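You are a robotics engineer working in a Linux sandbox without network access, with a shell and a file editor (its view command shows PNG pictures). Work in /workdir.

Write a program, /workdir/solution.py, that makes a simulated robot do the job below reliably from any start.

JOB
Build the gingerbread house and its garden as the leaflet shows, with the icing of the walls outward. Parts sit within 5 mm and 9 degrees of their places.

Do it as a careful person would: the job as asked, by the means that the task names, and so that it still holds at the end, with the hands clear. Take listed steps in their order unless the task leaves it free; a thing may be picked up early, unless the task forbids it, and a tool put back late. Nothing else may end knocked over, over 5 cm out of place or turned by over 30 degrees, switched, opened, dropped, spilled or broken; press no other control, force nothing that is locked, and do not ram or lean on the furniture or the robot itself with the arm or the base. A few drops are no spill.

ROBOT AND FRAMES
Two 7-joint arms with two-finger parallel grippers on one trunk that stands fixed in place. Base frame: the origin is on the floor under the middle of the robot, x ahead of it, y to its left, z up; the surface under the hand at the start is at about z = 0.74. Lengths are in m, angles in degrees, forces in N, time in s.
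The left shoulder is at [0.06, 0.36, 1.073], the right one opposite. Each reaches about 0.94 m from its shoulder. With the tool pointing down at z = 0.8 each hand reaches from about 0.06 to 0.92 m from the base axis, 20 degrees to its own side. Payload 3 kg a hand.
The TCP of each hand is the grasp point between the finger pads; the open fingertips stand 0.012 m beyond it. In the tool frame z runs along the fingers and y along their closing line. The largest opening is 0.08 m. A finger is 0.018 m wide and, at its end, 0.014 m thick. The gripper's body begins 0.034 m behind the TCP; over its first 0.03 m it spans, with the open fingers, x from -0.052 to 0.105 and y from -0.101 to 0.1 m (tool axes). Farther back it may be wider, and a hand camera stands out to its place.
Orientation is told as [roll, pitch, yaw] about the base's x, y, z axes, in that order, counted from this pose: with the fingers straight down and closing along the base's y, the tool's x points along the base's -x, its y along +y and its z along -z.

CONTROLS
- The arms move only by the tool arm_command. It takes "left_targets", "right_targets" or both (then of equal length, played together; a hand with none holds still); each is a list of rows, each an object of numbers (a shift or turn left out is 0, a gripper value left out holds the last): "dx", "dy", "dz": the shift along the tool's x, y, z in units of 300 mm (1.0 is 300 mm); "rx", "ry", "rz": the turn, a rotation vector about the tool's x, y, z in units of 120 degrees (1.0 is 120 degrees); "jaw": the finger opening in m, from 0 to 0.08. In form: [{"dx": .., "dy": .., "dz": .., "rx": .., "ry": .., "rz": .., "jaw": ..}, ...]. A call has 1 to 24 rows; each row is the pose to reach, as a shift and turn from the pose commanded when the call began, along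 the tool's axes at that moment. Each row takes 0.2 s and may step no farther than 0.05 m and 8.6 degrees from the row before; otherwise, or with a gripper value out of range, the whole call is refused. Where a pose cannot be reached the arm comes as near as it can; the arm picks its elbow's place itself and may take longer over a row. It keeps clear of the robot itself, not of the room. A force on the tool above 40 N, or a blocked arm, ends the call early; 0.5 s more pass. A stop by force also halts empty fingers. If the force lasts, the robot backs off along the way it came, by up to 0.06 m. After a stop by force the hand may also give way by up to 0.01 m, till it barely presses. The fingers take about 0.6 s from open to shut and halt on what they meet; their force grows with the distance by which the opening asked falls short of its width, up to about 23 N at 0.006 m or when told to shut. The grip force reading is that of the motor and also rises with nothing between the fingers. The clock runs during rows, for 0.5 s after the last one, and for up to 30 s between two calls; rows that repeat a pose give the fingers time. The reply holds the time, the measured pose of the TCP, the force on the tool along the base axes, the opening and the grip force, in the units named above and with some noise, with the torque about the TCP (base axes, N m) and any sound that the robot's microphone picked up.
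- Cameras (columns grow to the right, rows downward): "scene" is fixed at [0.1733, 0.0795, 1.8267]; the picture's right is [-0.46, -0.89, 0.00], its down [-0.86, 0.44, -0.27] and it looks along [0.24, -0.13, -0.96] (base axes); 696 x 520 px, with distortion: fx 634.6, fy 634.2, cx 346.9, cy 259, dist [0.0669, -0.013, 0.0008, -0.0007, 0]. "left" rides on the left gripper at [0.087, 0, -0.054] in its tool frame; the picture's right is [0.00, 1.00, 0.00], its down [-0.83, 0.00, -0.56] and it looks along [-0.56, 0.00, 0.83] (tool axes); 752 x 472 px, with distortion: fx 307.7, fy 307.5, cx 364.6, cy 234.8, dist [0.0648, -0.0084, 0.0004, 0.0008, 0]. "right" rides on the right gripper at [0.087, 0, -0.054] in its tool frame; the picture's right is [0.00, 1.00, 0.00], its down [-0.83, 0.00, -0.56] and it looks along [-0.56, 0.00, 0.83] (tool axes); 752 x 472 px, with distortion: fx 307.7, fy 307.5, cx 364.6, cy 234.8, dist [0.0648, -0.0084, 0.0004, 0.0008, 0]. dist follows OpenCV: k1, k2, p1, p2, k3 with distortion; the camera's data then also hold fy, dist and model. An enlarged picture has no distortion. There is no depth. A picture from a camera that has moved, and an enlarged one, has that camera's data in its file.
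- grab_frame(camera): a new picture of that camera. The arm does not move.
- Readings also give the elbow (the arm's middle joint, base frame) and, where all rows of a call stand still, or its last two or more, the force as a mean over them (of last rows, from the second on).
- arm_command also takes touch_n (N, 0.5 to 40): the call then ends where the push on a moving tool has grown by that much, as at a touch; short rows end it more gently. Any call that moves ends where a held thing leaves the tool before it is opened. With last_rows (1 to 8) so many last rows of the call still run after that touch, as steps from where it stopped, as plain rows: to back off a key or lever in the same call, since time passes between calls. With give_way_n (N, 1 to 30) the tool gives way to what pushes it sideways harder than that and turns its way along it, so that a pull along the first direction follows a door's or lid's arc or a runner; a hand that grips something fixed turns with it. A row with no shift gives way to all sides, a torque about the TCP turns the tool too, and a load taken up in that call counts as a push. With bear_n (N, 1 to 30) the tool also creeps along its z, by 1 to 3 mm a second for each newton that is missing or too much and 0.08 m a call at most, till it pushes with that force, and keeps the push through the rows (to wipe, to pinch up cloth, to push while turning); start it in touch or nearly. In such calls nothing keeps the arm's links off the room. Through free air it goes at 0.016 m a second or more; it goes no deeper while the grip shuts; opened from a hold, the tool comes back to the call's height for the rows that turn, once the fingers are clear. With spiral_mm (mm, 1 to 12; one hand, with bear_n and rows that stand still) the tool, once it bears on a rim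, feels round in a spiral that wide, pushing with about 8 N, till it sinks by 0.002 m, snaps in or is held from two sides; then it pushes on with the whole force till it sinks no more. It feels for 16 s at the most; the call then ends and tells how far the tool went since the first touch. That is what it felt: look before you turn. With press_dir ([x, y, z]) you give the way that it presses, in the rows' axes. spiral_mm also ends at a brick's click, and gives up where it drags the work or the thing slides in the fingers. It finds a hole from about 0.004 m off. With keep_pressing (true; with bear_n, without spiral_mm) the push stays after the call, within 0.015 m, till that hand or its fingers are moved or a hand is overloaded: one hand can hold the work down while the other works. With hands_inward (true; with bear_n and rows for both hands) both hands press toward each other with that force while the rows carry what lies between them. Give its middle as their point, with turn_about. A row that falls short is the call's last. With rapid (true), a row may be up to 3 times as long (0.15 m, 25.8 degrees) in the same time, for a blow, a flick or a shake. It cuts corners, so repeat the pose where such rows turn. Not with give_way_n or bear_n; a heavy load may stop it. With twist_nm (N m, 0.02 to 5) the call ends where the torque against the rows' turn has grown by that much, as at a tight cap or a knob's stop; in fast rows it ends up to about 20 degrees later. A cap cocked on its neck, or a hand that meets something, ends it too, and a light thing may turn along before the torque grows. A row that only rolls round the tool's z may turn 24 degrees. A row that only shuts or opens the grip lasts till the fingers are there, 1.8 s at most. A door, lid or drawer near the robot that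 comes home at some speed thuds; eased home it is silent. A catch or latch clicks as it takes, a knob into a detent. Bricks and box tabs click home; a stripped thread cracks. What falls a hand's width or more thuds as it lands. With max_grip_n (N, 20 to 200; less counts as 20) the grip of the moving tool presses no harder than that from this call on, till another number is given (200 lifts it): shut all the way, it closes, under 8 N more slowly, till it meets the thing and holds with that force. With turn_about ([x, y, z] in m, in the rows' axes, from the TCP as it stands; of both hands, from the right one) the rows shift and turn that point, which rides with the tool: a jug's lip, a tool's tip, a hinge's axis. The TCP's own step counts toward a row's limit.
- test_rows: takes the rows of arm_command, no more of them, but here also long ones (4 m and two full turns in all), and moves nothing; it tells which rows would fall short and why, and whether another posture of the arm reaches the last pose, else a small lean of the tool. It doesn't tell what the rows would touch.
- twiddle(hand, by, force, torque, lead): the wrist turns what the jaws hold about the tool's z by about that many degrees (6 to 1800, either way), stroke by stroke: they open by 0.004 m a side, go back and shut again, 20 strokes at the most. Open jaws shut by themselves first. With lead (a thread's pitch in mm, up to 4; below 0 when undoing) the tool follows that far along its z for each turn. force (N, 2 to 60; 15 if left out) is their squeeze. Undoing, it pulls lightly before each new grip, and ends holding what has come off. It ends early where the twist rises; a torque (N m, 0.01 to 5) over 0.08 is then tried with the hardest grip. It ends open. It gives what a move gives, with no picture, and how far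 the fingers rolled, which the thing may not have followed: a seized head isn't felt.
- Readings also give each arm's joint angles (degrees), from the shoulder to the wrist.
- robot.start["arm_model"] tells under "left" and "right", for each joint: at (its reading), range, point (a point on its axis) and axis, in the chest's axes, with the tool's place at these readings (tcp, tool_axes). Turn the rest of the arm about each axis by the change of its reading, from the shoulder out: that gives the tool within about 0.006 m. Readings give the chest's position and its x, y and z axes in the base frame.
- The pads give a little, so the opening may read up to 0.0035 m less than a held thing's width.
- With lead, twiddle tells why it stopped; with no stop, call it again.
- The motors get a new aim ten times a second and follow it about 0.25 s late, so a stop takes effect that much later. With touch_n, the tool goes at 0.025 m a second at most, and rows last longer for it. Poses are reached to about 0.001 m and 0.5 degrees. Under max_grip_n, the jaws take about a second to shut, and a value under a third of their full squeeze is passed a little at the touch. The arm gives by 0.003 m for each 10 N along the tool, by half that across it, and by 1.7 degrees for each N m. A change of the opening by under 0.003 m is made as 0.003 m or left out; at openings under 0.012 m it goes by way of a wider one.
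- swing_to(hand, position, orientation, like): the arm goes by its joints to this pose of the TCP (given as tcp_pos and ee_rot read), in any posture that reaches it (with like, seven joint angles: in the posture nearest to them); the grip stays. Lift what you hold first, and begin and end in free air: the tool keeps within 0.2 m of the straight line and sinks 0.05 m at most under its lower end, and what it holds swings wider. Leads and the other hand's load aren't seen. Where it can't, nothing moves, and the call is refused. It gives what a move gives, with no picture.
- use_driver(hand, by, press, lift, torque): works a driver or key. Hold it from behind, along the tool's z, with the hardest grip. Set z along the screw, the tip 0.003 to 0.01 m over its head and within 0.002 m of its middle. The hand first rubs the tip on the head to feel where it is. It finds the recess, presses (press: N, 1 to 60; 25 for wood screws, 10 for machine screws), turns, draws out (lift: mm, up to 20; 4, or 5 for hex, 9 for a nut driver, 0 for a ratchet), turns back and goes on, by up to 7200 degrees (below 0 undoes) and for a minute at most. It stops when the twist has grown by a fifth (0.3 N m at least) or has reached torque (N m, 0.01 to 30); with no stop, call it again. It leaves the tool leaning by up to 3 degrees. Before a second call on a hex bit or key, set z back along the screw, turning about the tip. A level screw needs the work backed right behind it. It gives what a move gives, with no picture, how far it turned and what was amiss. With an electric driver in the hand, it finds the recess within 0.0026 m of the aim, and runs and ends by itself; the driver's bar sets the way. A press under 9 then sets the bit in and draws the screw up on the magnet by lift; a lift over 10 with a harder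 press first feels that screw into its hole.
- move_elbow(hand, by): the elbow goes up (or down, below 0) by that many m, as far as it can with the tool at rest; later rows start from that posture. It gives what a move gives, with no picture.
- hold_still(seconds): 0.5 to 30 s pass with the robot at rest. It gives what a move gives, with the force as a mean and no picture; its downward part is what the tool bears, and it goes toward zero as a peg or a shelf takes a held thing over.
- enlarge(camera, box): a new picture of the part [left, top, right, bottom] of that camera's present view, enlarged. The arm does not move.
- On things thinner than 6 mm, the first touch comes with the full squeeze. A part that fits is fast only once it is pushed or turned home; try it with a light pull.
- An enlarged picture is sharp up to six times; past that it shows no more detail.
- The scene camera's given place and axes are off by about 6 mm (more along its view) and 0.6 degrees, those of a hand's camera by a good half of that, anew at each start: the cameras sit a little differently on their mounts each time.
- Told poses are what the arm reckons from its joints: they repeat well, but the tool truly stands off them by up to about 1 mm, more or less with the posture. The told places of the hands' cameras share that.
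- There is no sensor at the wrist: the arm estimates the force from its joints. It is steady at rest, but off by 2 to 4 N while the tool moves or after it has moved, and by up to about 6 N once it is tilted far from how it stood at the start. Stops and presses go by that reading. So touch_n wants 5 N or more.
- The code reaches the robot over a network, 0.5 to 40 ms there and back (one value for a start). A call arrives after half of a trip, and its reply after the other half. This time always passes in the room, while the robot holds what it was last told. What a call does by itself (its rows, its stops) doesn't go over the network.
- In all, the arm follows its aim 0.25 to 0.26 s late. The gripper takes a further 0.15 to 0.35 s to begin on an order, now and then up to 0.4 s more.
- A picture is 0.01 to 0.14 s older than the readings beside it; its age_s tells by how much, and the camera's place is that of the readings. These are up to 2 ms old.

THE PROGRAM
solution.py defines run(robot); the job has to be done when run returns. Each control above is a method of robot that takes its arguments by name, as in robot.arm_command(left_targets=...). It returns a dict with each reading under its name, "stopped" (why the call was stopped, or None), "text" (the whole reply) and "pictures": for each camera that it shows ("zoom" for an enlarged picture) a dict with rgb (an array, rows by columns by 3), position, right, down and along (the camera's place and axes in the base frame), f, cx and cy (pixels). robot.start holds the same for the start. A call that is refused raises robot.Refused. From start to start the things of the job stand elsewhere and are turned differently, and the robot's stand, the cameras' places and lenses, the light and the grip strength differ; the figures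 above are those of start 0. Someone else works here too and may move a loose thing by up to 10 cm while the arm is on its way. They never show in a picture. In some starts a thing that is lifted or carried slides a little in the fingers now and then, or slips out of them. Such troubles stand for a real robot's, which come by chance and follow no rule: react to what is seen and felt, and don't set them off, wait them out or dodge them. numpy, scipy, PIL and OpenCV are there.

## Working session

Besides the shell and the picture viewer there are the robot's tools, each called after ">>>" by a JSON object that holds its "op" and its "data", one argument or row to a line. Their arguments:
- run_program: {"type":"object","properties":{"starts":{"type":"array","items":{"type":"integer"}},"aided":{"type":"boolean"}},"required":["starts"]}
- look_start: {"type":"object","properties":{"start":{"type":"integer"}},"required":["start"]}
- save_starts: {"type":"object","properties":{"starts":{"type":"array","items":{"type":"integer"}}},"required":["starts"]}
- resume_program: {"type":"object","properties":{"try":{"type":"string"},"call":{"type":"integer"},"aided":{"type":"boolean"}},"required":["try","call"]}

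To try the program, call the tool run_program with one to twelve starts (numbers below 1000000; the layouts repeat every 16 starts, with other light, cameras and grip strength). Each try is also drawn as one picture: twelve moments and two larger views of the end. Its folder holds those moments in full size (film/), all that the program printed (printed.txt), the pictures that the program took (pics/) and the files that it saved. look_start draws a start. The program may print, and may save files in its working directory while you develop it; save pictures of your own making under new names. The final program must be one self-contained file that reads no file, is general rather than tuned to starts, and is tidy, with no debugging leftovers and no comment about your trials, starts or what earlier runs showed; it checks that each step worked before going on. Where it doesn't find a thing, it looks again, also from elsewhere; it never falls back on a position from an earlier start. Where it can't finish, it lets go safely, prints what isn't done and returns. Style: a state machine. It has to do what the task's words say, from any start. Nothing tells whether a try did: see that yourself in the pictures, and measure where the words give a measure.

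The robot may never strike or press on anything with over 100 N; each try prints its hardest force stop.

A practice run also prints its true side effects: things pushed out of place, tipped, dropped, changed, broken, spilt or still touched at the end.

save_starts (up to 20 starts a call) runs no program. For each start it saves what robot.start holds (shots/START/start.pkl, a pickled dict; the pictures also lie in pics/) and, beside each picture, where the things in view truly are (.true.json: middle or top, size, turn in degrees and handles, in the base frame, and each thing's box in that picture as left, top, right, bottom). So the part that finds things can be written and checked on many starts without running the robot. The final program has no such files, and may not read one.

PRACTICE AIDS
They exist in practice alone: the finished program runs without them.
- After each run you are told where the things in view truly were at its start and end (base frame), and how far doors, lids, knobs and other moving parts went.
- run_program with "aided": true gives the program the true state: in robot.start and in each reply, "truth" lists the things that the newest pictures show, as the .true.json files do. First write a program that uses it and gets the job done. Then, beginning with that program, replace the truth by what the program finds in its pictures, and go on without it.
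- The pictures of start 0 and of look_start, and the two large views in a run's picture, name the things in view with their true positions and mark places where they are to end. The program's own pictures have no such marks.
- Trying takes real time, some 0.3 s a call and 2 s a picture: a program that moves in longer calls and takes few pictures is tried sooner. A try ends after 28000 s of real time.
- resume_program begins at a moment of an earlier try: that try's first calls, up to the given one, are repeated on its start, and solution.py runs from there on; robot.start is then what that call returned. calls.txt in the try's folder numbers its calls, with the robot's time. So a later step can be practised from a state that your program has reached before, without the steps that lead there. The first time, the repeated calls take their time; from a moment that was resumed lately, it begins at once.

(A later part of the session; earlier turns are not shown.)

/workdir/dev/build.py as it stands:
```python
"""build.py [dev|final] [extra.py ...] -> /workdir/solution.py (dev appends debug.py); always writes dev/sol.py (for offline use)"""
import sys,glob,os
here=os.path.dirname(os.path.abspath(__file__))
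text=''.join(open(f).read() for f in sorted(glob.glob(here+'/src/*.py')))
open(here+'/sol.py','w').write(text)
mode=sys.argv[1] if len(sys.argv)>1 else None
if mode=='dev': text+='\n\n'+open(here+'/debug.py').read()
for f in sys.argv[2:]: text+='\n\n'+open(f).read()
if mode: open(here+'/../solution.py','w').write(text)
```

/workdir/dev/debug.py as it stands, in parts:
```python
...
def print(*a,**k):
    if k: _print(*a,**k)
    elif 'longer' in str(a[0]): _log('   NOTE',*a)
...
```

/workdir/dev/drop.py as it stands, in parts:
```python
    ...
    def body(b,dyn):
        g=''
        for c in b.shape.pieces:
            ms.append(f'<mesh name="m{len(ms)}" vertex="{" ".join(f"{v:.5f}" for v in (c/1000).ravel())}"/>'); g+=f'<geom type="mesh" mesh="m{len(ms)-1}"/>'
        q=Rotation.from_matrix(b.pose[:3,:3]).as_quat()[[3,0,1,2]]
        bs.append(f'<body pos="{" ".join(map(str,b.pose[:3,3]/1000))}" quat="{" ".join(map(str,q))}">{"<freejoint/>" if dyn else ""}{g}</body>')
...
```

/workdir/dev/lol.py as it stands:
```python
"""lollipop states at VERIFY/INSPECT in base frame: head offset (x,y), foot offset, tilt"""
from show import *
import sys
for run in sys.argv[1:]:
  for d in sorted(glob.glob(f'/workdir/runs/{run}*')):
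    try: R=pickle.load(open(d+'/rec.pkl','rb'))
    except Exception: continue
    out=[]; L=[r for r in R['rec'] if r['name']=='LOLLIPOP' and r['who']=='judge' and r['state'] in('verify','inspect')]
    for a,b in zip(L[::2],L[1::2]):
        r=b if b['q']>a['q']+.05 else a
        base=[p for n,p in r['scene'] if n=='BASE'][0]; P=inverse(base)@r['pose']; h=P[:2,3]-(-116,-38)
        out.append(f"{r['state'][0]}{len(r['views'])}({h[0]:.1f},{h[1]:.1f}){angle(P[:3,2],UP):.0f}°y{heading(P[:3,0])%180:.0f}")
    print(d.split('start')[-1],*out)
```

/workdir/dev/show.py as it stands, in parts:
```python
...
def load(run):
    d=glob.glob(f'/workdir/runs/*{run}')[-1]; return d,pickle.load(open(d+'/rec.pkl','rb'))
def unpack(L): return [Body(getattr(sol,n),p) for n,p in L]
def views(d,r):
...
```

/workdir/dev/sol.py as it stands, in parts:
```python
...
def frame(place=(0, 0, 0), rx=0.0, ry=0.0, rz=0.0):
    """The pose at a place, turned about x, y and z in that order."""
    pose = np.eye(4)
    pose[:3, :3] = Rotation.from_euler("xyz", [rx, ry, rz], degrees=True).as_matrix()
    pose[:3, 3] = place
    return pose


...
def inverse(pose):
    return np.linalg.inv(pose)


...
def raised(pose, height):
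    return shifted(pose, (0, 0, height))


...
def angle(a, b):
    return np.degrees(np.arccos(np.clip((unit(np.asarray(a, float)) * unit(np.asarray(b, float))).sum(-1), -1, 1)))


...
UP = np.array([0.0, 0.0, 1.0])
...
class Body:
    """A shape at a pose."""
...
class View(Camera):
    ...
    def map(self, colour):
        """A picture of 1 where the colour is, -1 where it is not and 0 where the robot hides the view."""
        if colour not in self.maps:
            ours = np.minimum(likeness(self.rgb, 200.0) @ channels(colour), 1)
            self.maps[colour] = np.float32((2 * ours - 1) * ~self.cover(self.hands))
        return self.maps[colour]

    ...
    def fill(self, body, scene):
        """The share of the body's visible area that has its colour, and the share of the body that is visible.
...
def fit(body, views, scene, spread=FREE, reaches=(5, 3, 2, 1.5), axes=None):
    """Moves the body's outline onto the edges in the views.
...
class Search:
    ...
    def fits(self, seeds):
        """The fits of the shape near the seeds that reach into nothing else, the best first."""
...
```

```bash
cd /workdir; python dev/sum.py 075 | cut -c1-620; cd dev; python lol.py 075 | cut -c1-400; for d in ../runs/075*; do grep -h "lollipop .* cost" $d/log.txt | awk '{printf "%s ",$6}'; echo; done
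```

```text
== 075_start172
6@224: #236refi=0.00 r5.2 detour(lollipop) #272refi=0.00 r4.6  [1.1 0.5]s0.2
11@390: r5.7 MEASURE@412[-0.5 0.1 -0.2 -0.7 -0.5 0.1] [VERI: does not sit in its place] l1.4  [1. 1.9]s0
15@615: r2.6 detour(green gumdrop) r6.7 MEASURE@660[ 9.7 -0.5 -16.3 -1.2 -16.6 -0.6]  [1.6 0.1]s0.5
16@688: r7.7 detour(green gumdrop) r3.0  [1.1 0. ]s-0.3
17@746: r3.7 #595appr=0.00 #596refi=0.00 SEARCH@772 #601fit_=0.00 r3.6  [0.3 0. ]s0.5
-1@860: green gumdrop: no longer in its place
15@893: DRAG@899 drag(green gumdrop [-12. -10.] cost -4.8 way [0. 0.] tool [ 557.2  -31.2  798.2   14.5   46.3 -154.2]) #718appr=0.00 stop(DR910) DRAG@938 drag(green gumdrop [-135.   49.] cost -3.6 way [0. 0.] tool [ 558.   -37.1  796.2   14.5   46.3 -154.2]) #725appr=0.09 stop(DR946) #727refi=0.00
END calls 993 cpu 249
== 075_start173
6@228: r5.1 detour(lollipop) r4.8  [0.5 0.6]s0.7
11@396: r5.8 [PICK: the fingers closed to 0 mm] #348refi=0.00 SEARCH@427 #358fit_=0.01 #359fit_=0.00 r6.2 MEASURE@460[ 0.2 -0.6 -0.3 -0.9 0.3 0. ]  [1.4 3.1]s0.9
15@638: r2.1 detour(green gumdrop) stop(SE662) r6.5  [0.9 0. ]s0.1
17@726: cpu34.3 l9.1  [0.1 0. ]s-0.7
-1@808: lollipop: no longer in its place
11@834: l1.3 [VERI: does not sit in its place] l1.3 [VERI: does not sit in its place] l1.2 [VERI: does not sit in its place] l2.9  [0.8 1.3]s0
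END calls 969 cpu 239
== 075_start174
-1@0: #37fit_=0.05 #81fit_=0.05 #82fit_=0.04 #86fit_=0.00 #87fit_=0.00 #90fit_=0.00 #91fit_=0.00 #93fit_=0.00 #94fit_=0.00 #96fit_=0.00 #97fit_=0.00 FLIPPED roof panel
0@60: DRAG@67 push(lollipop [-144.    0.] cost -8.9 way [0. 0.] tool [ 534.6 -276.2  759.1   -0.5    1.    91.7]) l0.6  [0.7 0.7]s-0.6
11@394: l18.7 relay MEASURE@441[ 0.1 -0.6 -1.4 -2.7 -7.3 -0.2] [VERI: does not sit in its place] l1.0 [VERI: does not sit in its place] l0.9  [1.8 1.7]s0
16@706: r5.2 stop(PI723 arm_command row 7 (right hand): the held thing left the tool; the commanded pose is now th) [PICK: the right hand was held up] SEARCH@728 #569fit_=0.00 l6.8 detour(green gumdrop) r4.4  [0.7 0. ]s0.1
17@797: r5.4 detour(red gumdrop) r4.9  [0.7 0.2]s0.0
18@856: l3.7 stop(SE873) stop(SE874) [SEAT: was held up 9 mm over its place] MEASURE@878[ 0.4 -0.2 -0.9 0.2 0.1 0.1] stop(SE898)  [1.2 1.4]s-0.1
-1@937: lollipop: no longer in its place
11@959: l0.9 [VERI: does not sit in its place] l1.1 [VERI: does not sit in its place] l1.1 [VERI: does not sit in its place] l1.1 [VERI: does not sit in its place]
-1@1097: lollipop: no longer in its place
11@1117: l1.0 [VERI: does not sit in its place] l0.9 [VERI: does not sit in its place] l1.2 [VERI: does not sit in its place] l1.0  [1. 1.8]s0
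END calls 1248 cpu 295
== 075_start175
0@60: r9.8 chance detour(lollipop) l0.6  [0.6 0.7]s-0.4
11@388: l4.2 detour(lollipop) r7.0 MEASURE@442[ 0.1 -0.6 -0.8 -0.1 0.3 0.6] [VERI: does not sit in its place] l1.7 [VERI: does not sit in its place] l1.6  [2.1 3.8]s0
13@595: #458fit_=0.49 r2.1 MEASURE@617[-1. -1.3 -0.2 -1. 0.6 1.1]  [0.9 1.2]s0.0
14@646: r6.8 [SEAT: has turned in the fingers] MEASURE@679[ 1.1 0.2 -0.2 0.7 -3. -0.1]  [0.5 0.2]s0.5
15@707: r6.6 MEASURE@730[ 6.3 1. 0.7 2.3 -26.1 0. ] MEASURE@741[ 4.7 1. 0.9 2.6 -26.7 0.2] [VERI: does not sit in its place] r4.6 detour(green gumdrop) r6.5  [1. 0.1]s-0.6
17@867: r6.7 detour(red gumdrop) r3.6  [0.2 0.1]s0.1
-1@973: lollipop: no longer in its place
END calls 1030 cpu 251
== 075_start176
0@61: DRAG@68 push(sugar stick [-128.    0.] cost -7.6 way [0. 0.] tool [ 549.6 -179.   763.4    2.8   -8.6  -77.1]) #130refi=0.23 #131refi=0.23 #135fit_=0.00 #136fit_=0.00 l0.6  [0.6 0.7]s-0.2
END calls 774 cpu 188
== 075_start177
5@194: r1.7 stop(CA210 arm_command row 2 (right hand): the held thing left the tool; the commanded pose is now th) [CARR: the right hand was held up] SEARCH@215 r1.9  [0.6 0.6]s0.3
6@254: r5.0 detour(lollipop) r5.5  [0.7 0.3]s-0.2
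11@437: r5.5 #378appr=0.34 r8.1 #382appr=0.33 cpu29.5 r6.4 detour(lollipop in hole) MEASURE@485[ 0.5 1.3 -0.5 0.2 0.6 -1.2] l3.8 MEASURE@538[-0.6 -0.1 -0.3 0.2 2.1 0.2] stop(SE555) [VERI: does not sit in its place] l2.0 [VERI: does not sit in its place] l3.6  [2.7 5.8]s0
14@735: l6.2 detour(red gumdrop) r4.9 detour(red gumdrop) r6.3  [1.4 0.1]s0.1
15@824: r6.4 MEASURE@846[ 4.5 -0.6 -14.8 -0.8 -3. -0. ]  [1.6 0.1]s-0.1
17@907: r8.2 detour(red gumdrop) stop(CA926 swing_to stopped (right hand): the held thing left the tool; the commanded pose is now the) [CARR: the right arm was stopped: stopped (right hand): the held thing left the tool; the commanded pose is n] SEARCH@930 #659fit_=0.00 r11.1 detour(red gumdrop) r4.2  [0.8 0.2]s0.4
-1@1049: lollipop: no longer in its place
-1@1094: lollipop: no longer in its place
END calls 1151 cpu 279
== 075_start178
11@355: r3.9 detour(lollipop) r5.6 MEASURE@406[-0.1 0.6 -0.3 -0.8 -0.3 -0.2] [VERI: does not sit in its place] l1.4  [1.6 2.3]s0
15@612: r7.3 detour(green gumdrop) r7.0  [1.7 0.3]s-0.2
16@676: r4.3 detour(green gumdrop) MEASURE@694[-1.1 -0.1 -0. -0.2 -0.4 -0.1] r3.1  [0.4 0.1]s-0.6
END calls 844 cpu 208
== 075_start179
3@138: l2.1 stop(SE161) stop(SE162) [SEAT: was held up 7 mm over its place] MEASURE@168[-0.3 -0.3 -0.8 0. 0.2 0.1]  [0.6 0.7]s-0.5
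11@388: l4.5 detour(lollipop) r8.1 MEASURE@449[-0.3 0.2 -0.1 0.1 -0.9 1.3] [VERI: does not sit in its place] l1.0 [VERI: does not sit in its place] l1.2  [1.3 1. ]s0
19@814: r6.7 stop(SE833) stop(SE834) [SEAT: was held up 3 mm over its place] MEASURE@838[-0.5 -0.1 -0.1 0.3 -0.5 0.1] stop(SE856)  [0.3 0.3]s-0.0
END calls 886 cpu 200
172 v2(-6.0,0.5)8°y0 v3(-5.9,0.4)8°y179 v1(1.5,0.2)2°y179 i4(0.4,-0.0)0°y180 i4(0.6,0.4)1°y0
173 v2(2.4,-0.9)3°y180 i4(6.1,-1.9)7°y178 i2(6.0,-1.8)7°y178 v1(5.1,-5.5)8°y176 v3(3.4,-5.0)7°y178 v1(-4.3,-0.0)5°y179 v3(-6.2,-0.0)8°y179 v1(5.5,5.0)9°y2 v3(4.4,4.7)8°y1 v1(-0.2,1.0)1°y179 i4(0.6,0.6)1°y180
174 v2(1.9,-5.4)7°y179 v3(2.2,-5.6)8°y180 v1(8.1,-2.3)11°y0 v3(6.9,-2.3)9°y180 v1(-1.4,0.5)2°y179 i4(-4.0,-5.4)8°y180 i2(-3.2,-6.0)8°y178 v1(8.7,0.8)11°y179 v3(7.9,0.7)10°y179 v1(7.9,-4.0)11°y177 v3(6.4,-3.9)8°y177 v1(9.4,-1.9)12°y179 v3(7.3,-2.1)9°y178 v1(-4.4,-2.6)6°y179 v3(-6.1,-2.5)8°y179 i4(-7.1,-2.7)8°y179 i2(-6.2,-3.4)7°y180 v1(7.1,-5.5)11°y177 v3(5.3,-5.2)9°y177 v1(8.7,-2.0)11°y179 v3(7.4,
175 v2(-4.8,-2.5)7°y179 v3(-4.8,-2.6)7°y178 v1(-4.6,-3.6)7°y179 v3(-5.7,-3.5)8°y180 v1(1.7,3.0)4°y1 i4(5.1,5.7)8°y2 i2(5.7,6.1)9°y1 v1(0.5,0.1)1°y180 i4(-1.9,0.5)2°y180
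176 v2(0.1,0.2)0°y179 i4(0.6,0.4)1°y179
177 v2(-6.9,-1.4)9°y179 v3(-6.8,-1.4)9°y180 v1(6.0,5.1)10°y0 v3(4.8,4.9)8°y180 v1(0.4,4.7)6°y178 i4(-1.9,5.6)7°y1 i2(-1.8,5.7)7°y0 v1(1.4,0.1)2°y179 i4(5.4,-0.6)6°y180 i2(6.3,-0.3)8°y0 v1(0.3,0.2)0°y180 i4(-0.5,0.3)1°y180
178 v2(-4.3,4.7)7°y179 v3(-4.1,4.6)8°y178 v1(2.0,0.4)2°y0 i4(0.6,1.0)1°y178
179 v2(5.3,-2.2)8°y0 v3(5.2,-2.1)8°y180 v1(-3.5,-5.0)7°y179 v3(-5.1,-4.9)8°y178 v1(0.9,0.2)1°y180 i4(0.5,-0.2)1°y179
29.3 29.3 10 
29.3 29.3 29.3 10 10 10 10 
-8.9 29.3 10 10 10 10 10 10 10 10 10 10 
29.811295326527173 29.3 29.3 10 10 10 
10 
29.3 29.3 29.3 29.3 10 10 10 10 10 
29.3 29.3 10 
29.3 29.3 10 10 
```

```bash
cd /workdir && cp dev/src/70_job.py dev/70_job_075.py && cp dev/src_bak18/70_job.py dev/src/70_job.py && python dev/build.py final && cmp solution.py dev/final_071.py && echo reverted; awk '/^15 MEASURE/{p=1} /^16 /{p=0} /^-1 INSPECT/{p=1} p' runs/075_start172/log.txt | grep -v -E "rival|anchor|follow|has_turned" | grep -E -i "green|^[0-9-]|placed|held|STOP|SETB|cost" | cut -c1-170; sed -n '/^def gumdrop_kind/,/^$/p' dev/src/40_parts.py
```

```text
reverted
15 MEASURE call 660 clock 1094
   #543 refit GREEN_GUMDROP v[669, 666, 663] q=0.27/0.25 s11 d=[ 3.7  1.1 -1.3 -0.1 -9.2 -1.5]
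   #544 refit GREEN_GUMDROP v[669, 666, 663] q=0.59/0.58 s16 d=[ 1.4  1.5  4.3  1.9 -1.8 -0.7]
   #545 refit GREEN_GUMDROP v[669, 666, 663] q=0.83/0.97 s17 d=[  9.8  -0.5  -2.3  -1.2 -16.6  -0.6]
   #546 refit GREEN_GUMDROP v[669, 666, 663] q=0.28/0.25 s11 d=[-3.7  1.5  1.1  2.1  2.8 -1. ]
   #547 refit GREEN_GUMDROP v[669, 666, 663] q=0.73/0.73 s18 d=[-2.2  1.6 -0.3  2.9  0.6 -0.9]
   #548 refit GREEN_GUMDROP v[669, 666, 663] q=0.33/0.32 s13 d=[ 3.5  1.1 -2.1  1.3 -3.7 -0.4]
   #549 refit GREEN_GUMDROP v[669, 666, 663] q=0.22/0.23 s9 d=[ 5.4 -0.1 -1.4 -0.3 -4.5  0.3]
   held [  9.7  -0.5 -16.3  -1.2 -16.6  -0.6]
15 ALIGN call 669 clock 1105
15 ALIGN call 673 clock 1110
15 SEAT call 675 clock 1111
15 RELEASE call 681 clock 1116
15 VERIFY call 684 clock 1120
   #565 judge GREEN_GUMDROP v[688, 686] q=0.79/0.79 s10 d=[-1.4 -0.6  0.3  0.1 -0.1  0. ]
   #566 judge GREEN_GUMDROP v[688, 686] q=0.66/0.66 s13 d=[  1.9   0.5   5.8   5.3 -12.3   0.1]
   placed [1.6 0.1] short 0.5
-1 INSPECT call 860 clock 1388
   #672 judge GREEN_GUMDROP v[864, 868, 871, 877] q=0.79/0.70 s51 d=[ 1.  -0.1 -0.9  0.   0.  -0.1]
   #673 judge GREEN_GUMDROP v[864, 868, 871, 877] q=0.85/0.74 s57 d=[-1.3  2.3 -0.7  9.8  9.   2.4]
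   #674 judge GREEN_GUMDROP v[864, 868, 871, 877] q=0.41/0.47 s21 d=[ 0.2 -0.2 -2.   0.1  0.1 -0. ]
   #675 judge GREEN_GUMDROP v[864, 868, 871, 877] q=0.60/0.58 s38 d=[ 4.9 -4.9  0.9  4.2  4.7  1.4]
   #678 judge GREEN_GUMDROP v[886, 883] q=0.25/0.35 s8 d=[ 0.7 -1.6  0.5  0.   0.  -0.1]
   #679 judge GREEN_GUMDROP v[886, 883] q=0.52/0.45 s26 d=[ 0.3 -2.   6.7 -5.2 11.4 -4.1]
   NOTE green gumdrop: no longer in its place
15 CHOOSE call 893 clock 1438
15 STUDY call 893 clock 1438
   #717 refine GREEN_GUMDROP v[896, 899] q=0.91/1.00 s43 d=[-1.1  1.5 -1.4 19.7 30.4 -6.6]
15 PLAN call 899 clock 1448
15 DRAG call 899 clock 1448
   NOTE drag(green gumdrop [-12. -10.] cost -4.8 way [0. 0.] tool [ 557.2  -31.2  798.2   14.5   46.3 -154.2])
   #718 approach GREEN_GUMDROP v[907] q=0.00/0.00 s0 d=[ 0.  0.  0. -0. -0. -0.]
   STOP 910 arm_command row 11 (left hand): the force on the tool changed by as much as was asked; the commanded pose now lies on the row's line, as far along as the tool
   #720 refine GREEN_GUMDROP v[923, 927, 931] q=0.84/0.00 s56 d=[  -0.6   -0.2   19.2 -178.8   -0.    -5.6]
   #721 refine GREEN_GUMDROP v[923, 927, 931] q=0.84/0.00 s56 d=[  -4.7  -11.2    9.8 -162.    17.7   67.5]
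15 CHOOSE call 931 clock 1529
15 STUDY call 931 clock 1529
   #722 refine GREEN_GUMDROP v[934, 938] q=0.67/0.71 s47 d=[ 0.1 -0.2  0.1 -0.7  0.  -0. ]
   #723 refine GREEN_GUMDROP v[934, 938] q=0.67/0.71 s47 d=[   0.1   -4.    17.7 -161.     0.    -5.1]
   #724 refine GREEN_GUMDROP v[934, 938] q=0.68/0.70 s48 d=[ -8.6   1.   12.1  22.4 102.3  10.9]
15 PLAN call 938 clock 1539
15 DRAG call 938 clock 1539
   NOTE drag(green gumdrop [-135.   49.] cost -3.6 way [0. 0.] tool [ 558.   -37.1  796.2   14.5   46.3 -154.2])
   #725 approach GREEN_GUMDROP v[943] q=0.09/0.60 s3 d=[-0.   1.8  0.1  0.2 -0.   0. ]
   STOP 946 arm_command row 12 (right hand): the force on the tool changed by as much as was asked; the commanded pose now lies on the row's line, as far along as the too
   #727 refine GREEN_GUMDROP v[959, 963, 966] q=0.00/0.00 s0 d=[-0.  0.  0. -0.  0. -0.]
   #728 fit_part GREEN_GUMDROP v[959, 963, 966] q=0.76/0.72 s22 d=[-0.4  1.6 -0.1 -0.6  0.2 -7.2]
15 CHOOSE call 966 clock 1604
15 STUDY call 966 clock 1604
   #729 fit_part GREEN_GUMDROP v[971, 974] q=0.64/0.82 s27 d=[ 1.5 -1.4 -0.7 -4.3 -0.7  5.6]
15 PLAN call 974 clock 1616
-1 INSPECT call 974 clock 1616
   #741 judge GREEN_GUMDROP v[979, 983, 987, 991] q=0.89/1.00 s47 d=[ 1.3  0.  -0.4 -0.  -0.   0.1]
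   #742 judge GREEN_GUMDROP v[979, 983, 987, 991] q=0.86/0.97 s46 d=[ 2.7 -0.8 -0.9 -3.9 -4.1 -1.2]
   #743 judge GREEN_GUMDROP v[979, 983, 987, 991] q=0.74/0.77 s46 d=[ 0.6  1.3 -0.4 -0.2  0.   0. ]
   #744 judge GREEN_GUMDROP v[979, 983, 987, 991] q=0.74/0.77 s44 d=[ 1.5  2.3 -1.8 -1.3 -3.6 -2.1]
-1 PARK call 991 clock 1646
def gumdrop_kind(name, shape):
    """A gumdrop that is laid down aslant falls on its foot, or else on its side."""
    across = partial(holds, shape, 17.5, contact=((0, 0, 1), (0, 0, 16)))
    grips = (across([(x, z, x / 8) for x in (0, 4) for z in (15, 18, 21)], (0,))
             + across([(x, z, x / 20) for x in (0, 4, 7) for z in (15, 18, 21)], (20, 30, 36, 42, 48))
             + across([(7.5, z, 0.3) for z in (9, 12, 15)], (42, 48, 55, 62, 70, 90, 135))
             + across([(9.5, 14, 0.8)], (55, 62, 70))
             + across([(0, 2, 0.5), (4, 2, 1)], (135, 155, 180))
             + holds(shape, 20, [(x, 6, 1) for x in (0, 4)], plane=frame((0, 0, 10), rx=90)))
    return Kind(name, shape, grips, shape.spins, 6, ((0.8, 0), (2, 0.3), (3.5, 1.5)),
                *([resting(shape, frame(ry=tilt)) for tilt in tilts] for tilts in ((0, 91.8, 180), (0, 24, 91.8, 130))))
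```

```bash
cd /workdir/dev && python - <<'E'
import pickle,subprocess
R=pickle.load(open('/workdir/runs/075_start172/rec.pkl','rb'))['rec']
ks=[k for k,r in enumerate(R) if r['name']=='GREEN_GUMDROP' and r['step'] in(15,-1) and r['who'] in('judge','refine') and r['state'] in('verify','inspect','study','drag')]
print([(k,R[k]['state'],R[k]['who'],round(R[k]['q'],2)) for k in ks])
E
```

```text
[(527, 'study', 'refine', np.float64(0.98)), (533, 'study', 'refine', np.float64(1.0)), (565, 'verify', 'judge', np.float64(0.79)), (566, 'verify', 'judge', np.float64(0.66)), (672, 'inspect', 'judge', np.float64(0.79)), (673, 'inspect', 'judge', np.float64(0.85)), (674, 'inspect', 'judge', np.float64(0.41)), (675, 'inspect', 'judge', np.float64(0.6)), (678, 'inspect', 'judge', np.float64(0.25)), (679, 'inspect', 'judge', np.float64(0.52)), (717, 'study', 'refine', np.float64(0.91)), (720, 'drag', 'refine', np.float64(0.84)), (721, 'drag', 'refine', np.float64(0.84)), (722, 'study', 'refine', np.float64(0.67)), (723, 'study', 'refine', np.float64(0.67)), (724, 'study', 'refine', np.float64(0.68)), (727, 'drag', 'refine', np.float64(0.0)), (741, 'inspect', 'judge', np.float64(0.89)), (742, 'inspect', 'judge', np.float64(0.86)), (743, 'inspect', 'judge', np.float64(0.74)), (744, 'inspect', 'judge', np.float64(0.74))]
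```

```bash
cd /workdir/dev && python show.py 075_start172 565 679 717 722 729 741
```

```text
(no output)
```

View /workdir/pics/a.png

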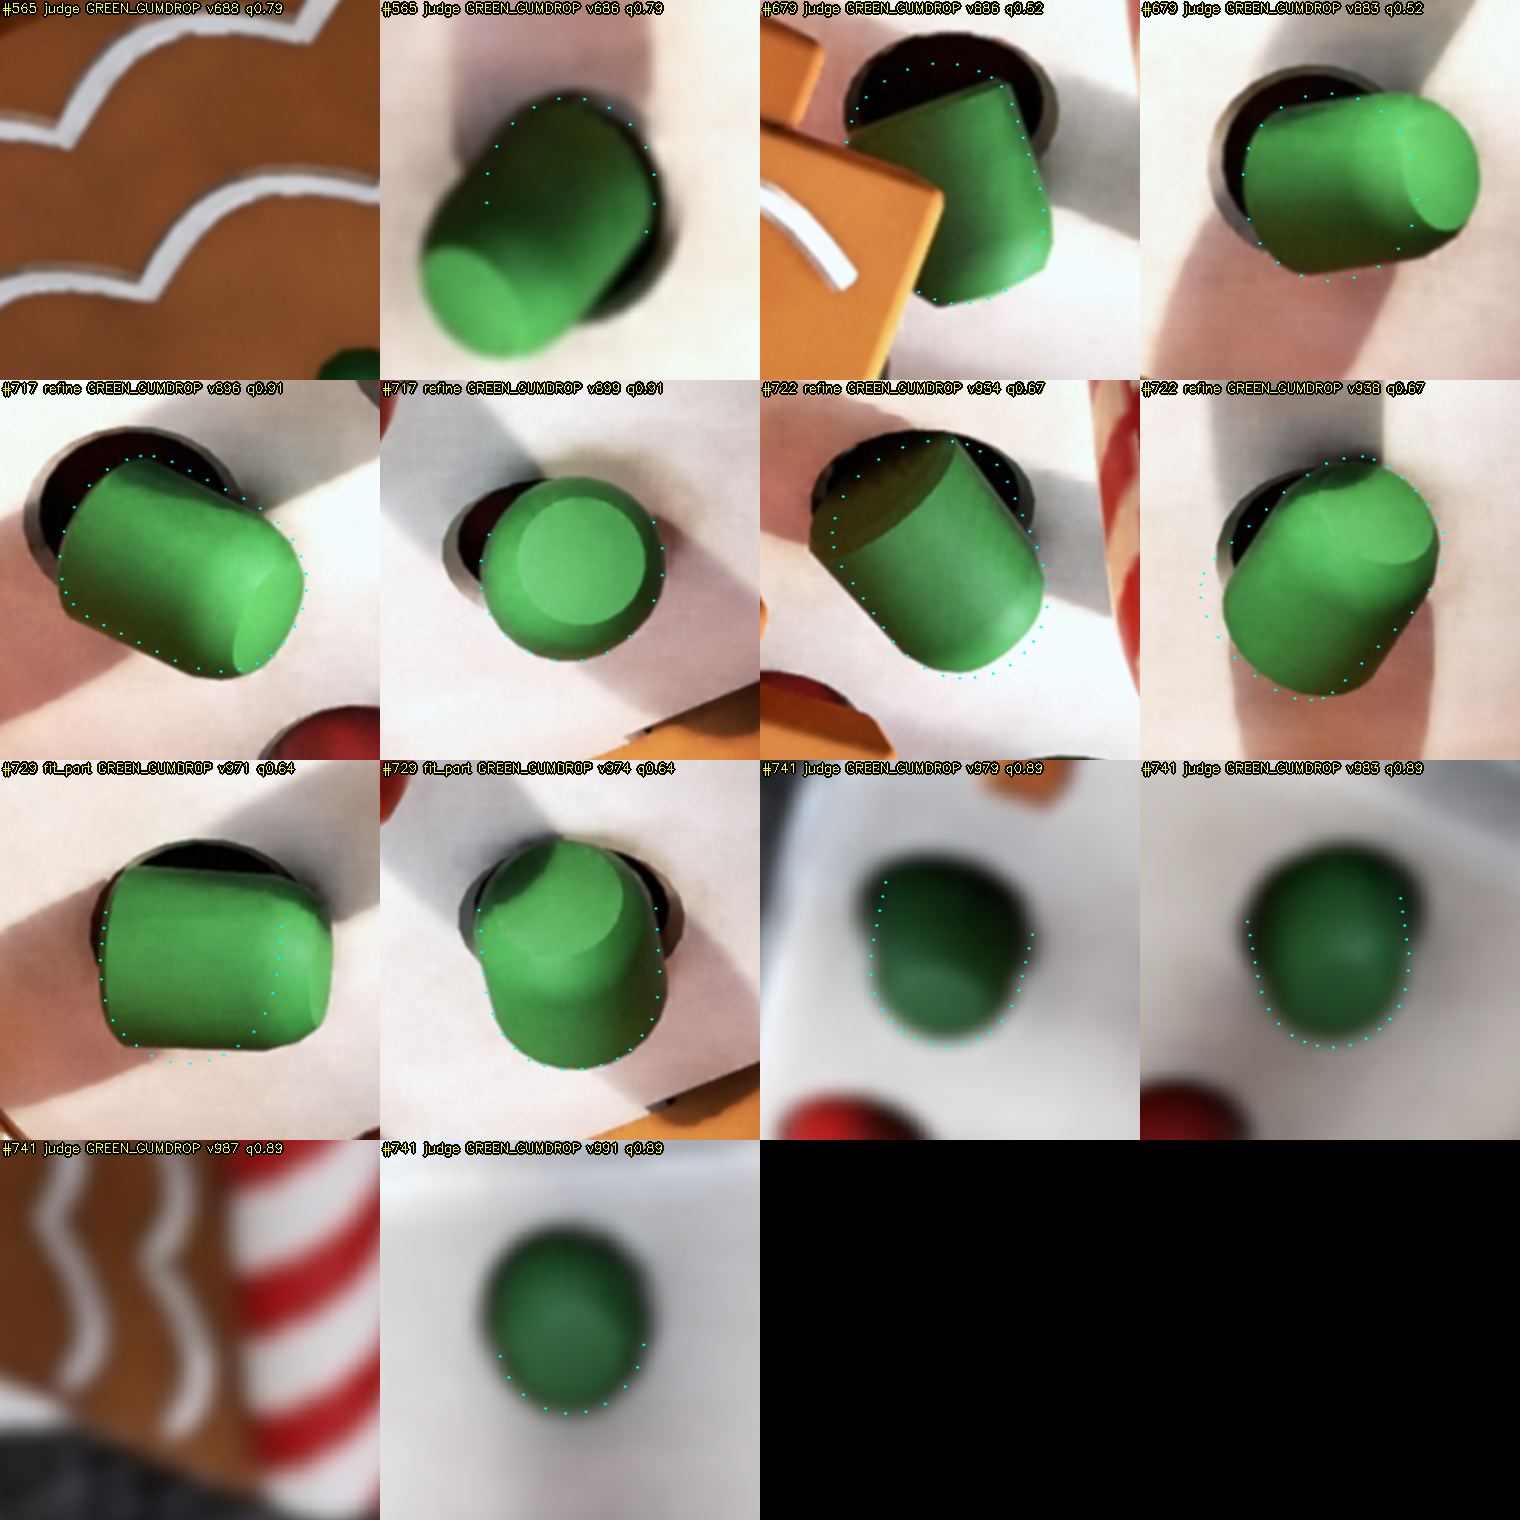

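```bash
cd /workdir/dev && for f in fit_either reconsidered refine "fill" fit; do grep -h -A34 -E "^ *def $f\(" src/*.py | awk 'NR>1 && /^ *def |^class /{exit} {print}'; done; sed -n '/    def route(/,/    def refuge/p' src/65_world.py | head -75
```

```text
def fit_either(body, views, scene, tight, loose, margin, axes=None):
    """The fit within the tight spread, unless one within the loose spread is better by the margin."""
    near = fit(body, views, scene, tight, (2.5, 1.5), axes)
    far = fit(body, views, scene, loose, (8, 5, 3, 2, 1.5), axes)
    return far if far.quality > near.quality + margin else near


def reconsidered(kind, pose, views, scene):
    """The pose, or one too far off for a fit to find, if that suits several views clearly better.

    The sugar stick may lie elsewhere along its length, and the lollipop's stick may point another way.
    """
    if kind is SUGAR_STICK and len(views) > 1:
        fits = {shift: fit(Body(STICK, pose @ frame((0, 0, shift))), views, scene, (2, 2, 3, 2, 2, 1), (5, 3, 1.5))
                for shift in range(-56, 57, 8)}
        best = max(fits.values(), key=lambda found: found.quality)
        return best.pose if best.quality > max(fits[0].quality + 0.06, 0.4) else pose
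    if kind is LOLLY and len(views) > 1:
        own, other = (fit(Body(LOLLIPOP, guess), views, scene, (3, 3, 3, 8, 8, 8), axes=guess)
                      for guess in (pose, swivelled(pose, views, scene)[0]))
        return other.pose if other.support > 1.2 * own.support + 5 and other.quality > own.quality - 0.1 else pose
    return pose


def refine(kind, pose, views, scene, floor, again=True):
    """The best fit of a loose part near a pose; where the part could rest flat on the ground, that is preferred."""
    shape, free = kind.shape, fit(Body(kind.shape, pose), views, scene)
    turn, sink, doubt = (181, 15, 0.2) if shape.radius < 20 else (25, 7, 0.05)
    centre, rests, scores = moved(free.pose, shape.centre), [], [(free.quality - doubt, free)]
    options = [frame(rz=yaw) @ rest for rest in kind.rests for yaw in range(0, 360, 5)]
    for rest in sorted(options, key=lambda option: difference(shape, option, free.pose)[1]):
        if difference(shape, rest, free.pose)[1] < turn and all(difference(shape, rest, old)[1] > 40 for old in rests):
            rests.append(rest)
    for rest, level in itertools.product(rests, np.unique(floor(centre + box((-4, 4), (-4, 4), (0,))))):
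        middle = moved(rest, shape.centre)
        if abs(level + middle[2] - centre[2]) < sink:
            rest = shifted(rest, np.r_[centre[:2] - middle[:2], level])
            found = fit(Body(shape, rest), views, scene, (5, 5, 0.6, 0.3, 0.3, 25), (5, 3.5, 2, 1.5),
                        frame(moved(rest, shape.centre)))
            scores.append((found.quality - 0.1 * (rest[2, 2] < -0.9), found))
    best = max(scores, key=lambda pair: pair[0])[1]
    if again and difference(shape, best.pose, free.pose)[0] > 2.5:
        return refine(kind, best.pose, views, scene, floor, False)
    return best
    def fill(self, body, scene):
        """The share of the body's visible area that has its colour, and the share of the body that is visible.

        In glare, yellow looks like wood too; so does ginger, which is allowed for unless wood lies behind.
        """
        points = moved(body.pose, body.shape.core)
        rays = unit(points - self.origin)
        _, which, colour = cast(self.origin, rays, [body] + scene + self.hands)
        trays = [other for other in scene if other.shape.colours[0] == WOOD]
        colour |= WOOD * ((colour == YELLOW) | (colour == GINGER) & (cast(self.origin, rays, trays)[1] < 0))
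        rgb, inside = self.sample(self.rgb, points[None])
        shown = inside[0] & (which == 0)
        ours = np.minimum((likeness(rgb, 170.0)[0] * channels(colour)).sum(-1), 1)
        return ours[shown].sum() / max(shown.sum(), 1), shown.mean()

def fit(body, views, scene, spread=FREE, reaches=(5, 3, 2, 1.5), axes=None):
    """Moves the body's outline onto the edges in the views.

    spread is how far it may shift along and turn about the given axes (else its own).  The result's quality,
    from 0 to 1, tells how well all views agree with it, and last the same for the last view alone.
    """
    axes = shifted(body.pose, body.centre - body.pose[:3, 3]) if axes is None else axes
    start, count = inverse(axes) @ body.pose, len(views)
    prior = np.r_[spread, np.repeat([0.7] * (count - 1) + [0.15], 3)] ** -2.0
    state, information = np.zeros(6 + 3 * count), np.diag(prior)

    def route(self, part, target, shun):
        """The plan for the part's next move toward the target or, with a part to shun, only out of the way; or None."""
        planners = self.planners(part, self.world.relief(part))
        for pickings in filter(None, self.pickings(part)):
            plan = None if shun else self.cheapest(planners, part.kind, pickings, target)
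            if not plan or plan.cost > 9:
                if part.kind.depth > 10 and not (shun or part.slab):
                    plan = self.relay(planners, part, pickings, target, plan.cost if plan else np.inf) or plan
                if part.detours < 7 and (part.pegged or not (plan and plan.relay)):
                    plan = self.detour(planners, part, pickings, target, shun, plan.cost + 1 if plan else np.inf) or plan
            if plan:
                return plan
        return None

    def shelves(self, part, rest, shun):
        """Targets at which the part could be set on the board, the roomiest first; shun is a part to keep away from."""
        board, others = self.world.board, [other for other in self.world.waiting() if other is not part]
        spots = moved(board.pose, box(range(-90, 91, 15), range(-120, 121, 15), (0,)))
        room = np.full(len(spots), 100.0)
        for other in others:
            tall = other is shun or other.marks[:, 2].max() > board.pose[2, 3] + 35
            room = np.minimum(room, norm(spots[:, None, :2] - other.marks[:, :2]).min(1) - 40 * tall)
        room -= norm(spots - board.centre) / 5
        relief, rest = self.world.relief(part), shifted(rest, -moved(rest, part.shape.centre) * (1, 1, 0))
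        yaws, used = range(0, 360, 360 if len(part.kind.spins) > 2 and rest[2, 2] > 0.99 else 45), []
        for spot in spots[np.argsort(-room)]:
            if len(used) < 4 and all(norm(spot - other) >= 55 for other in used):
                poses = np.array([frame(spot, rz=heading(board.pose[:3, 0]) + yaw) @ rest for yaw in yaws])
                points = moved(poses, part.shape.skin)
                fits = ((np.abs(moved(inverse(board.pose), points)[..., :2]) < (112, 147)).all((1, 2))
                        & (relief.clearance(points + 9 * UP) >= 8))
                used += [spot] * bool(fits.any())
                yield from map(Target, poses[fits])

    def refuge(self, arm, width, origin, tried):
```

```bash
cd /workdir/dev && cat > t110.py <<'E'
from show import *
import time, multiprocessing as mp
def cocked(body,views,scene):
    middle=frame(body.centre); fits=[]
    for yaw in range(0,360,60):
        pose=raised(middle@frame(rz=yaw)@frame(ry=30)@frame(rz=-yaw)@inverse(middle)@body.pose,2)
        fits.append(fit(Body(body.shape,pose),views,scene,(2.5,2.5,1.5,10,10,1),(5,3,1.5)))
    return max(fits,key=lambda f:f.quality*f.support)
def one(d):
    R=pickle.load(open(d+'/rec.pkl','rb'))['rec']; out=[]; skip=-1
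    for k,r in enumerate(R):
        if 'GUMDROP' in r['name'] and ((r['who']=='judge' and k!=skip) or (d.endswith('172') and k in(728,729))):
            if r['who']=='judge': skip=k+1
            V=views(d,r); sc=unpack(r['scene']); b=Body(getattr(sol,r['name']),r['start'])
            if angle(b.pose[:3,2],UP)>5: continue
            own=fit(b,V,sc,(0.7,0.7,1,0.8,0.8,1.2),(2.5,1.5)); t=time.time(); c=cocked(b,V,sc)
            out.append((d[-3:],k,r['state'],len(V),round(own.quality,2),round(own.support),round(c.quality,2),round(c.support),round(float(angle(c.pose[:3,2],UP))),round(time.time()-t,2),float(min([v.fill(Body(b.shape,own.pose),sc)[1] for v in V]))))
    return out
if __name__=='__main__':
    with mp.Pool(8) as p: A=sum(p.map(one,sorted(glob.glob('/workdir/runs/07[25]*'))),[])
    pickle.dump(A,open('t110.pkl','wb')); print(len(A),'mean time',np.mean([a[9] for a in A]))
    for a in sorted(A,key=lambda a:-(a[6]*a[7]-2)/(a[4]*a[5]+2))[:22]: print(*a[:10])
    print('low support verify',sorted(a[5] for a in A if a[2]=='verify'))
E
nproc; time OMP_NUM_THREADS=1 timeout 280 python t110.py
```

```text
2
190 mean time 0.7665263157894736
172 678 inspect 2 0.25 8 0.79 47 50 0.52
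172 674 inspect 4 0.41 21 0.84 69 48 1.32
169 497 verify 2 0.64 9 0.86 27 24 0.49
172 728 drag 3 0.78 24 0.84 66 42 0.72
175 609 verify 2 0.55 11 0.84 27 23 0.75
178 514 verify 1 0.62 7 0.94 19 18 0.4
179 537 verify 1 0.68 8 0.97 21 21 0.37
172 565 verify 2 0.79 10 0.84 30 48 0.49
177 605 verify 1 0.7 8 0.98 20 14 0.38
168 503 verify 1 0.64 7 0.72 23 28 0.37
167 592 verify 2 0.74 8 0.78 25 21 0.44
175 613 verify 3 0.56 39 0.82 66 25 0.86
179 556 verify 1 0.68 7 0.91 18 19 0.26
167 550 verify 1 0.7 8 0.95 19 19 0.34
176 531 verify 1 0.68 7 0.89 18 23 0.25
177 637 verify 2 0.67 8 0.9 18 18 0.51
176 512 verify 1 0.71 9 0.93 19 17 0.26
171 589 inspect 4 0.64 24 0.87 39 18 1.09
173 637 inspect 4 0.69 38 0.8 66 36 1.11
169 525 verify 1 0.77 8 0.71 23 21 0.3
178 568 verify 1 0.83 8 0.95 18 15 0.41
173 519 verify 1 0.74 8 0.88 18 6 0.29
low support verify [7, 7, 7, 7, 7, 8, 8, 8, 8, 8, 8, 8, 8, 8, 8, 8, 8, 8, 8, 9, 9, 9, 9, 9, 9, 9, 9, 9, 9, 9, 10, 10, 11, 11, 15, 15, 15, 16, 16, 17, 17, 18, 18, 18, 18, 18, 19, 19, 19, 19, 19, 19, 20, 21, 21, 21, 22, 22, 22, 22, 22, 23, 23, 26, 39, 40, 45, 45, 57]
real	0m32.014s
user	0m58.573s
sys	0m1.102s
```

```bash
cd /workdir/dev && python show.py 072_start171 589 075_start173 637 072_start169 497 075_start178 514 075_start179 537 075_start177 605 072_start168 503 072_start167 592; python - <<'E'
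import pickle
A=pickle.load(open('t110.pkl','rb'))
M=[a for a in A if a[3]>=3 or a[2]!='verify']
for a in sorted(M,key=lambda a:-(a[6]*a[7]-2)/(a[4]*a[5]+2))[:16]: print(*a[:9])
E
```

```text
172 678 inspect 2 0.25 8 0.79 47 50
172 674 inspect 4 0.41 21 0.84 69 48
172 728 drag 3 0.78 24 0.84 66 42
175 613 verify 3 0.56 39 0.82 66 25
171 589 inspect 4 0.64 24 0.87 39 18
173 637 inspect 4 0.69 38 0.8 66 36
166 628 inspect 4 0.68 44 0.85 67 12
174 808 inspect 4 0.68 40 0.82 63 28
176 516 verify 3 0.75 45 0.91 66 8
172 743 inspect 4 0.74 46 0.81 74 45
173 733 inspect 4 0.76 43 0.82 70 12
174 904 inspect 4 0.7 41 0.81 63 29
166 626 inspect 4 0.72 41 0.79 66 11
173 633 inspect 4 0.77 43 0.82 69 12
171 735 inspect 4 0.67 41 0.84 56 15
166 630 inspect 4 0.75 43 0.86 63 10
```

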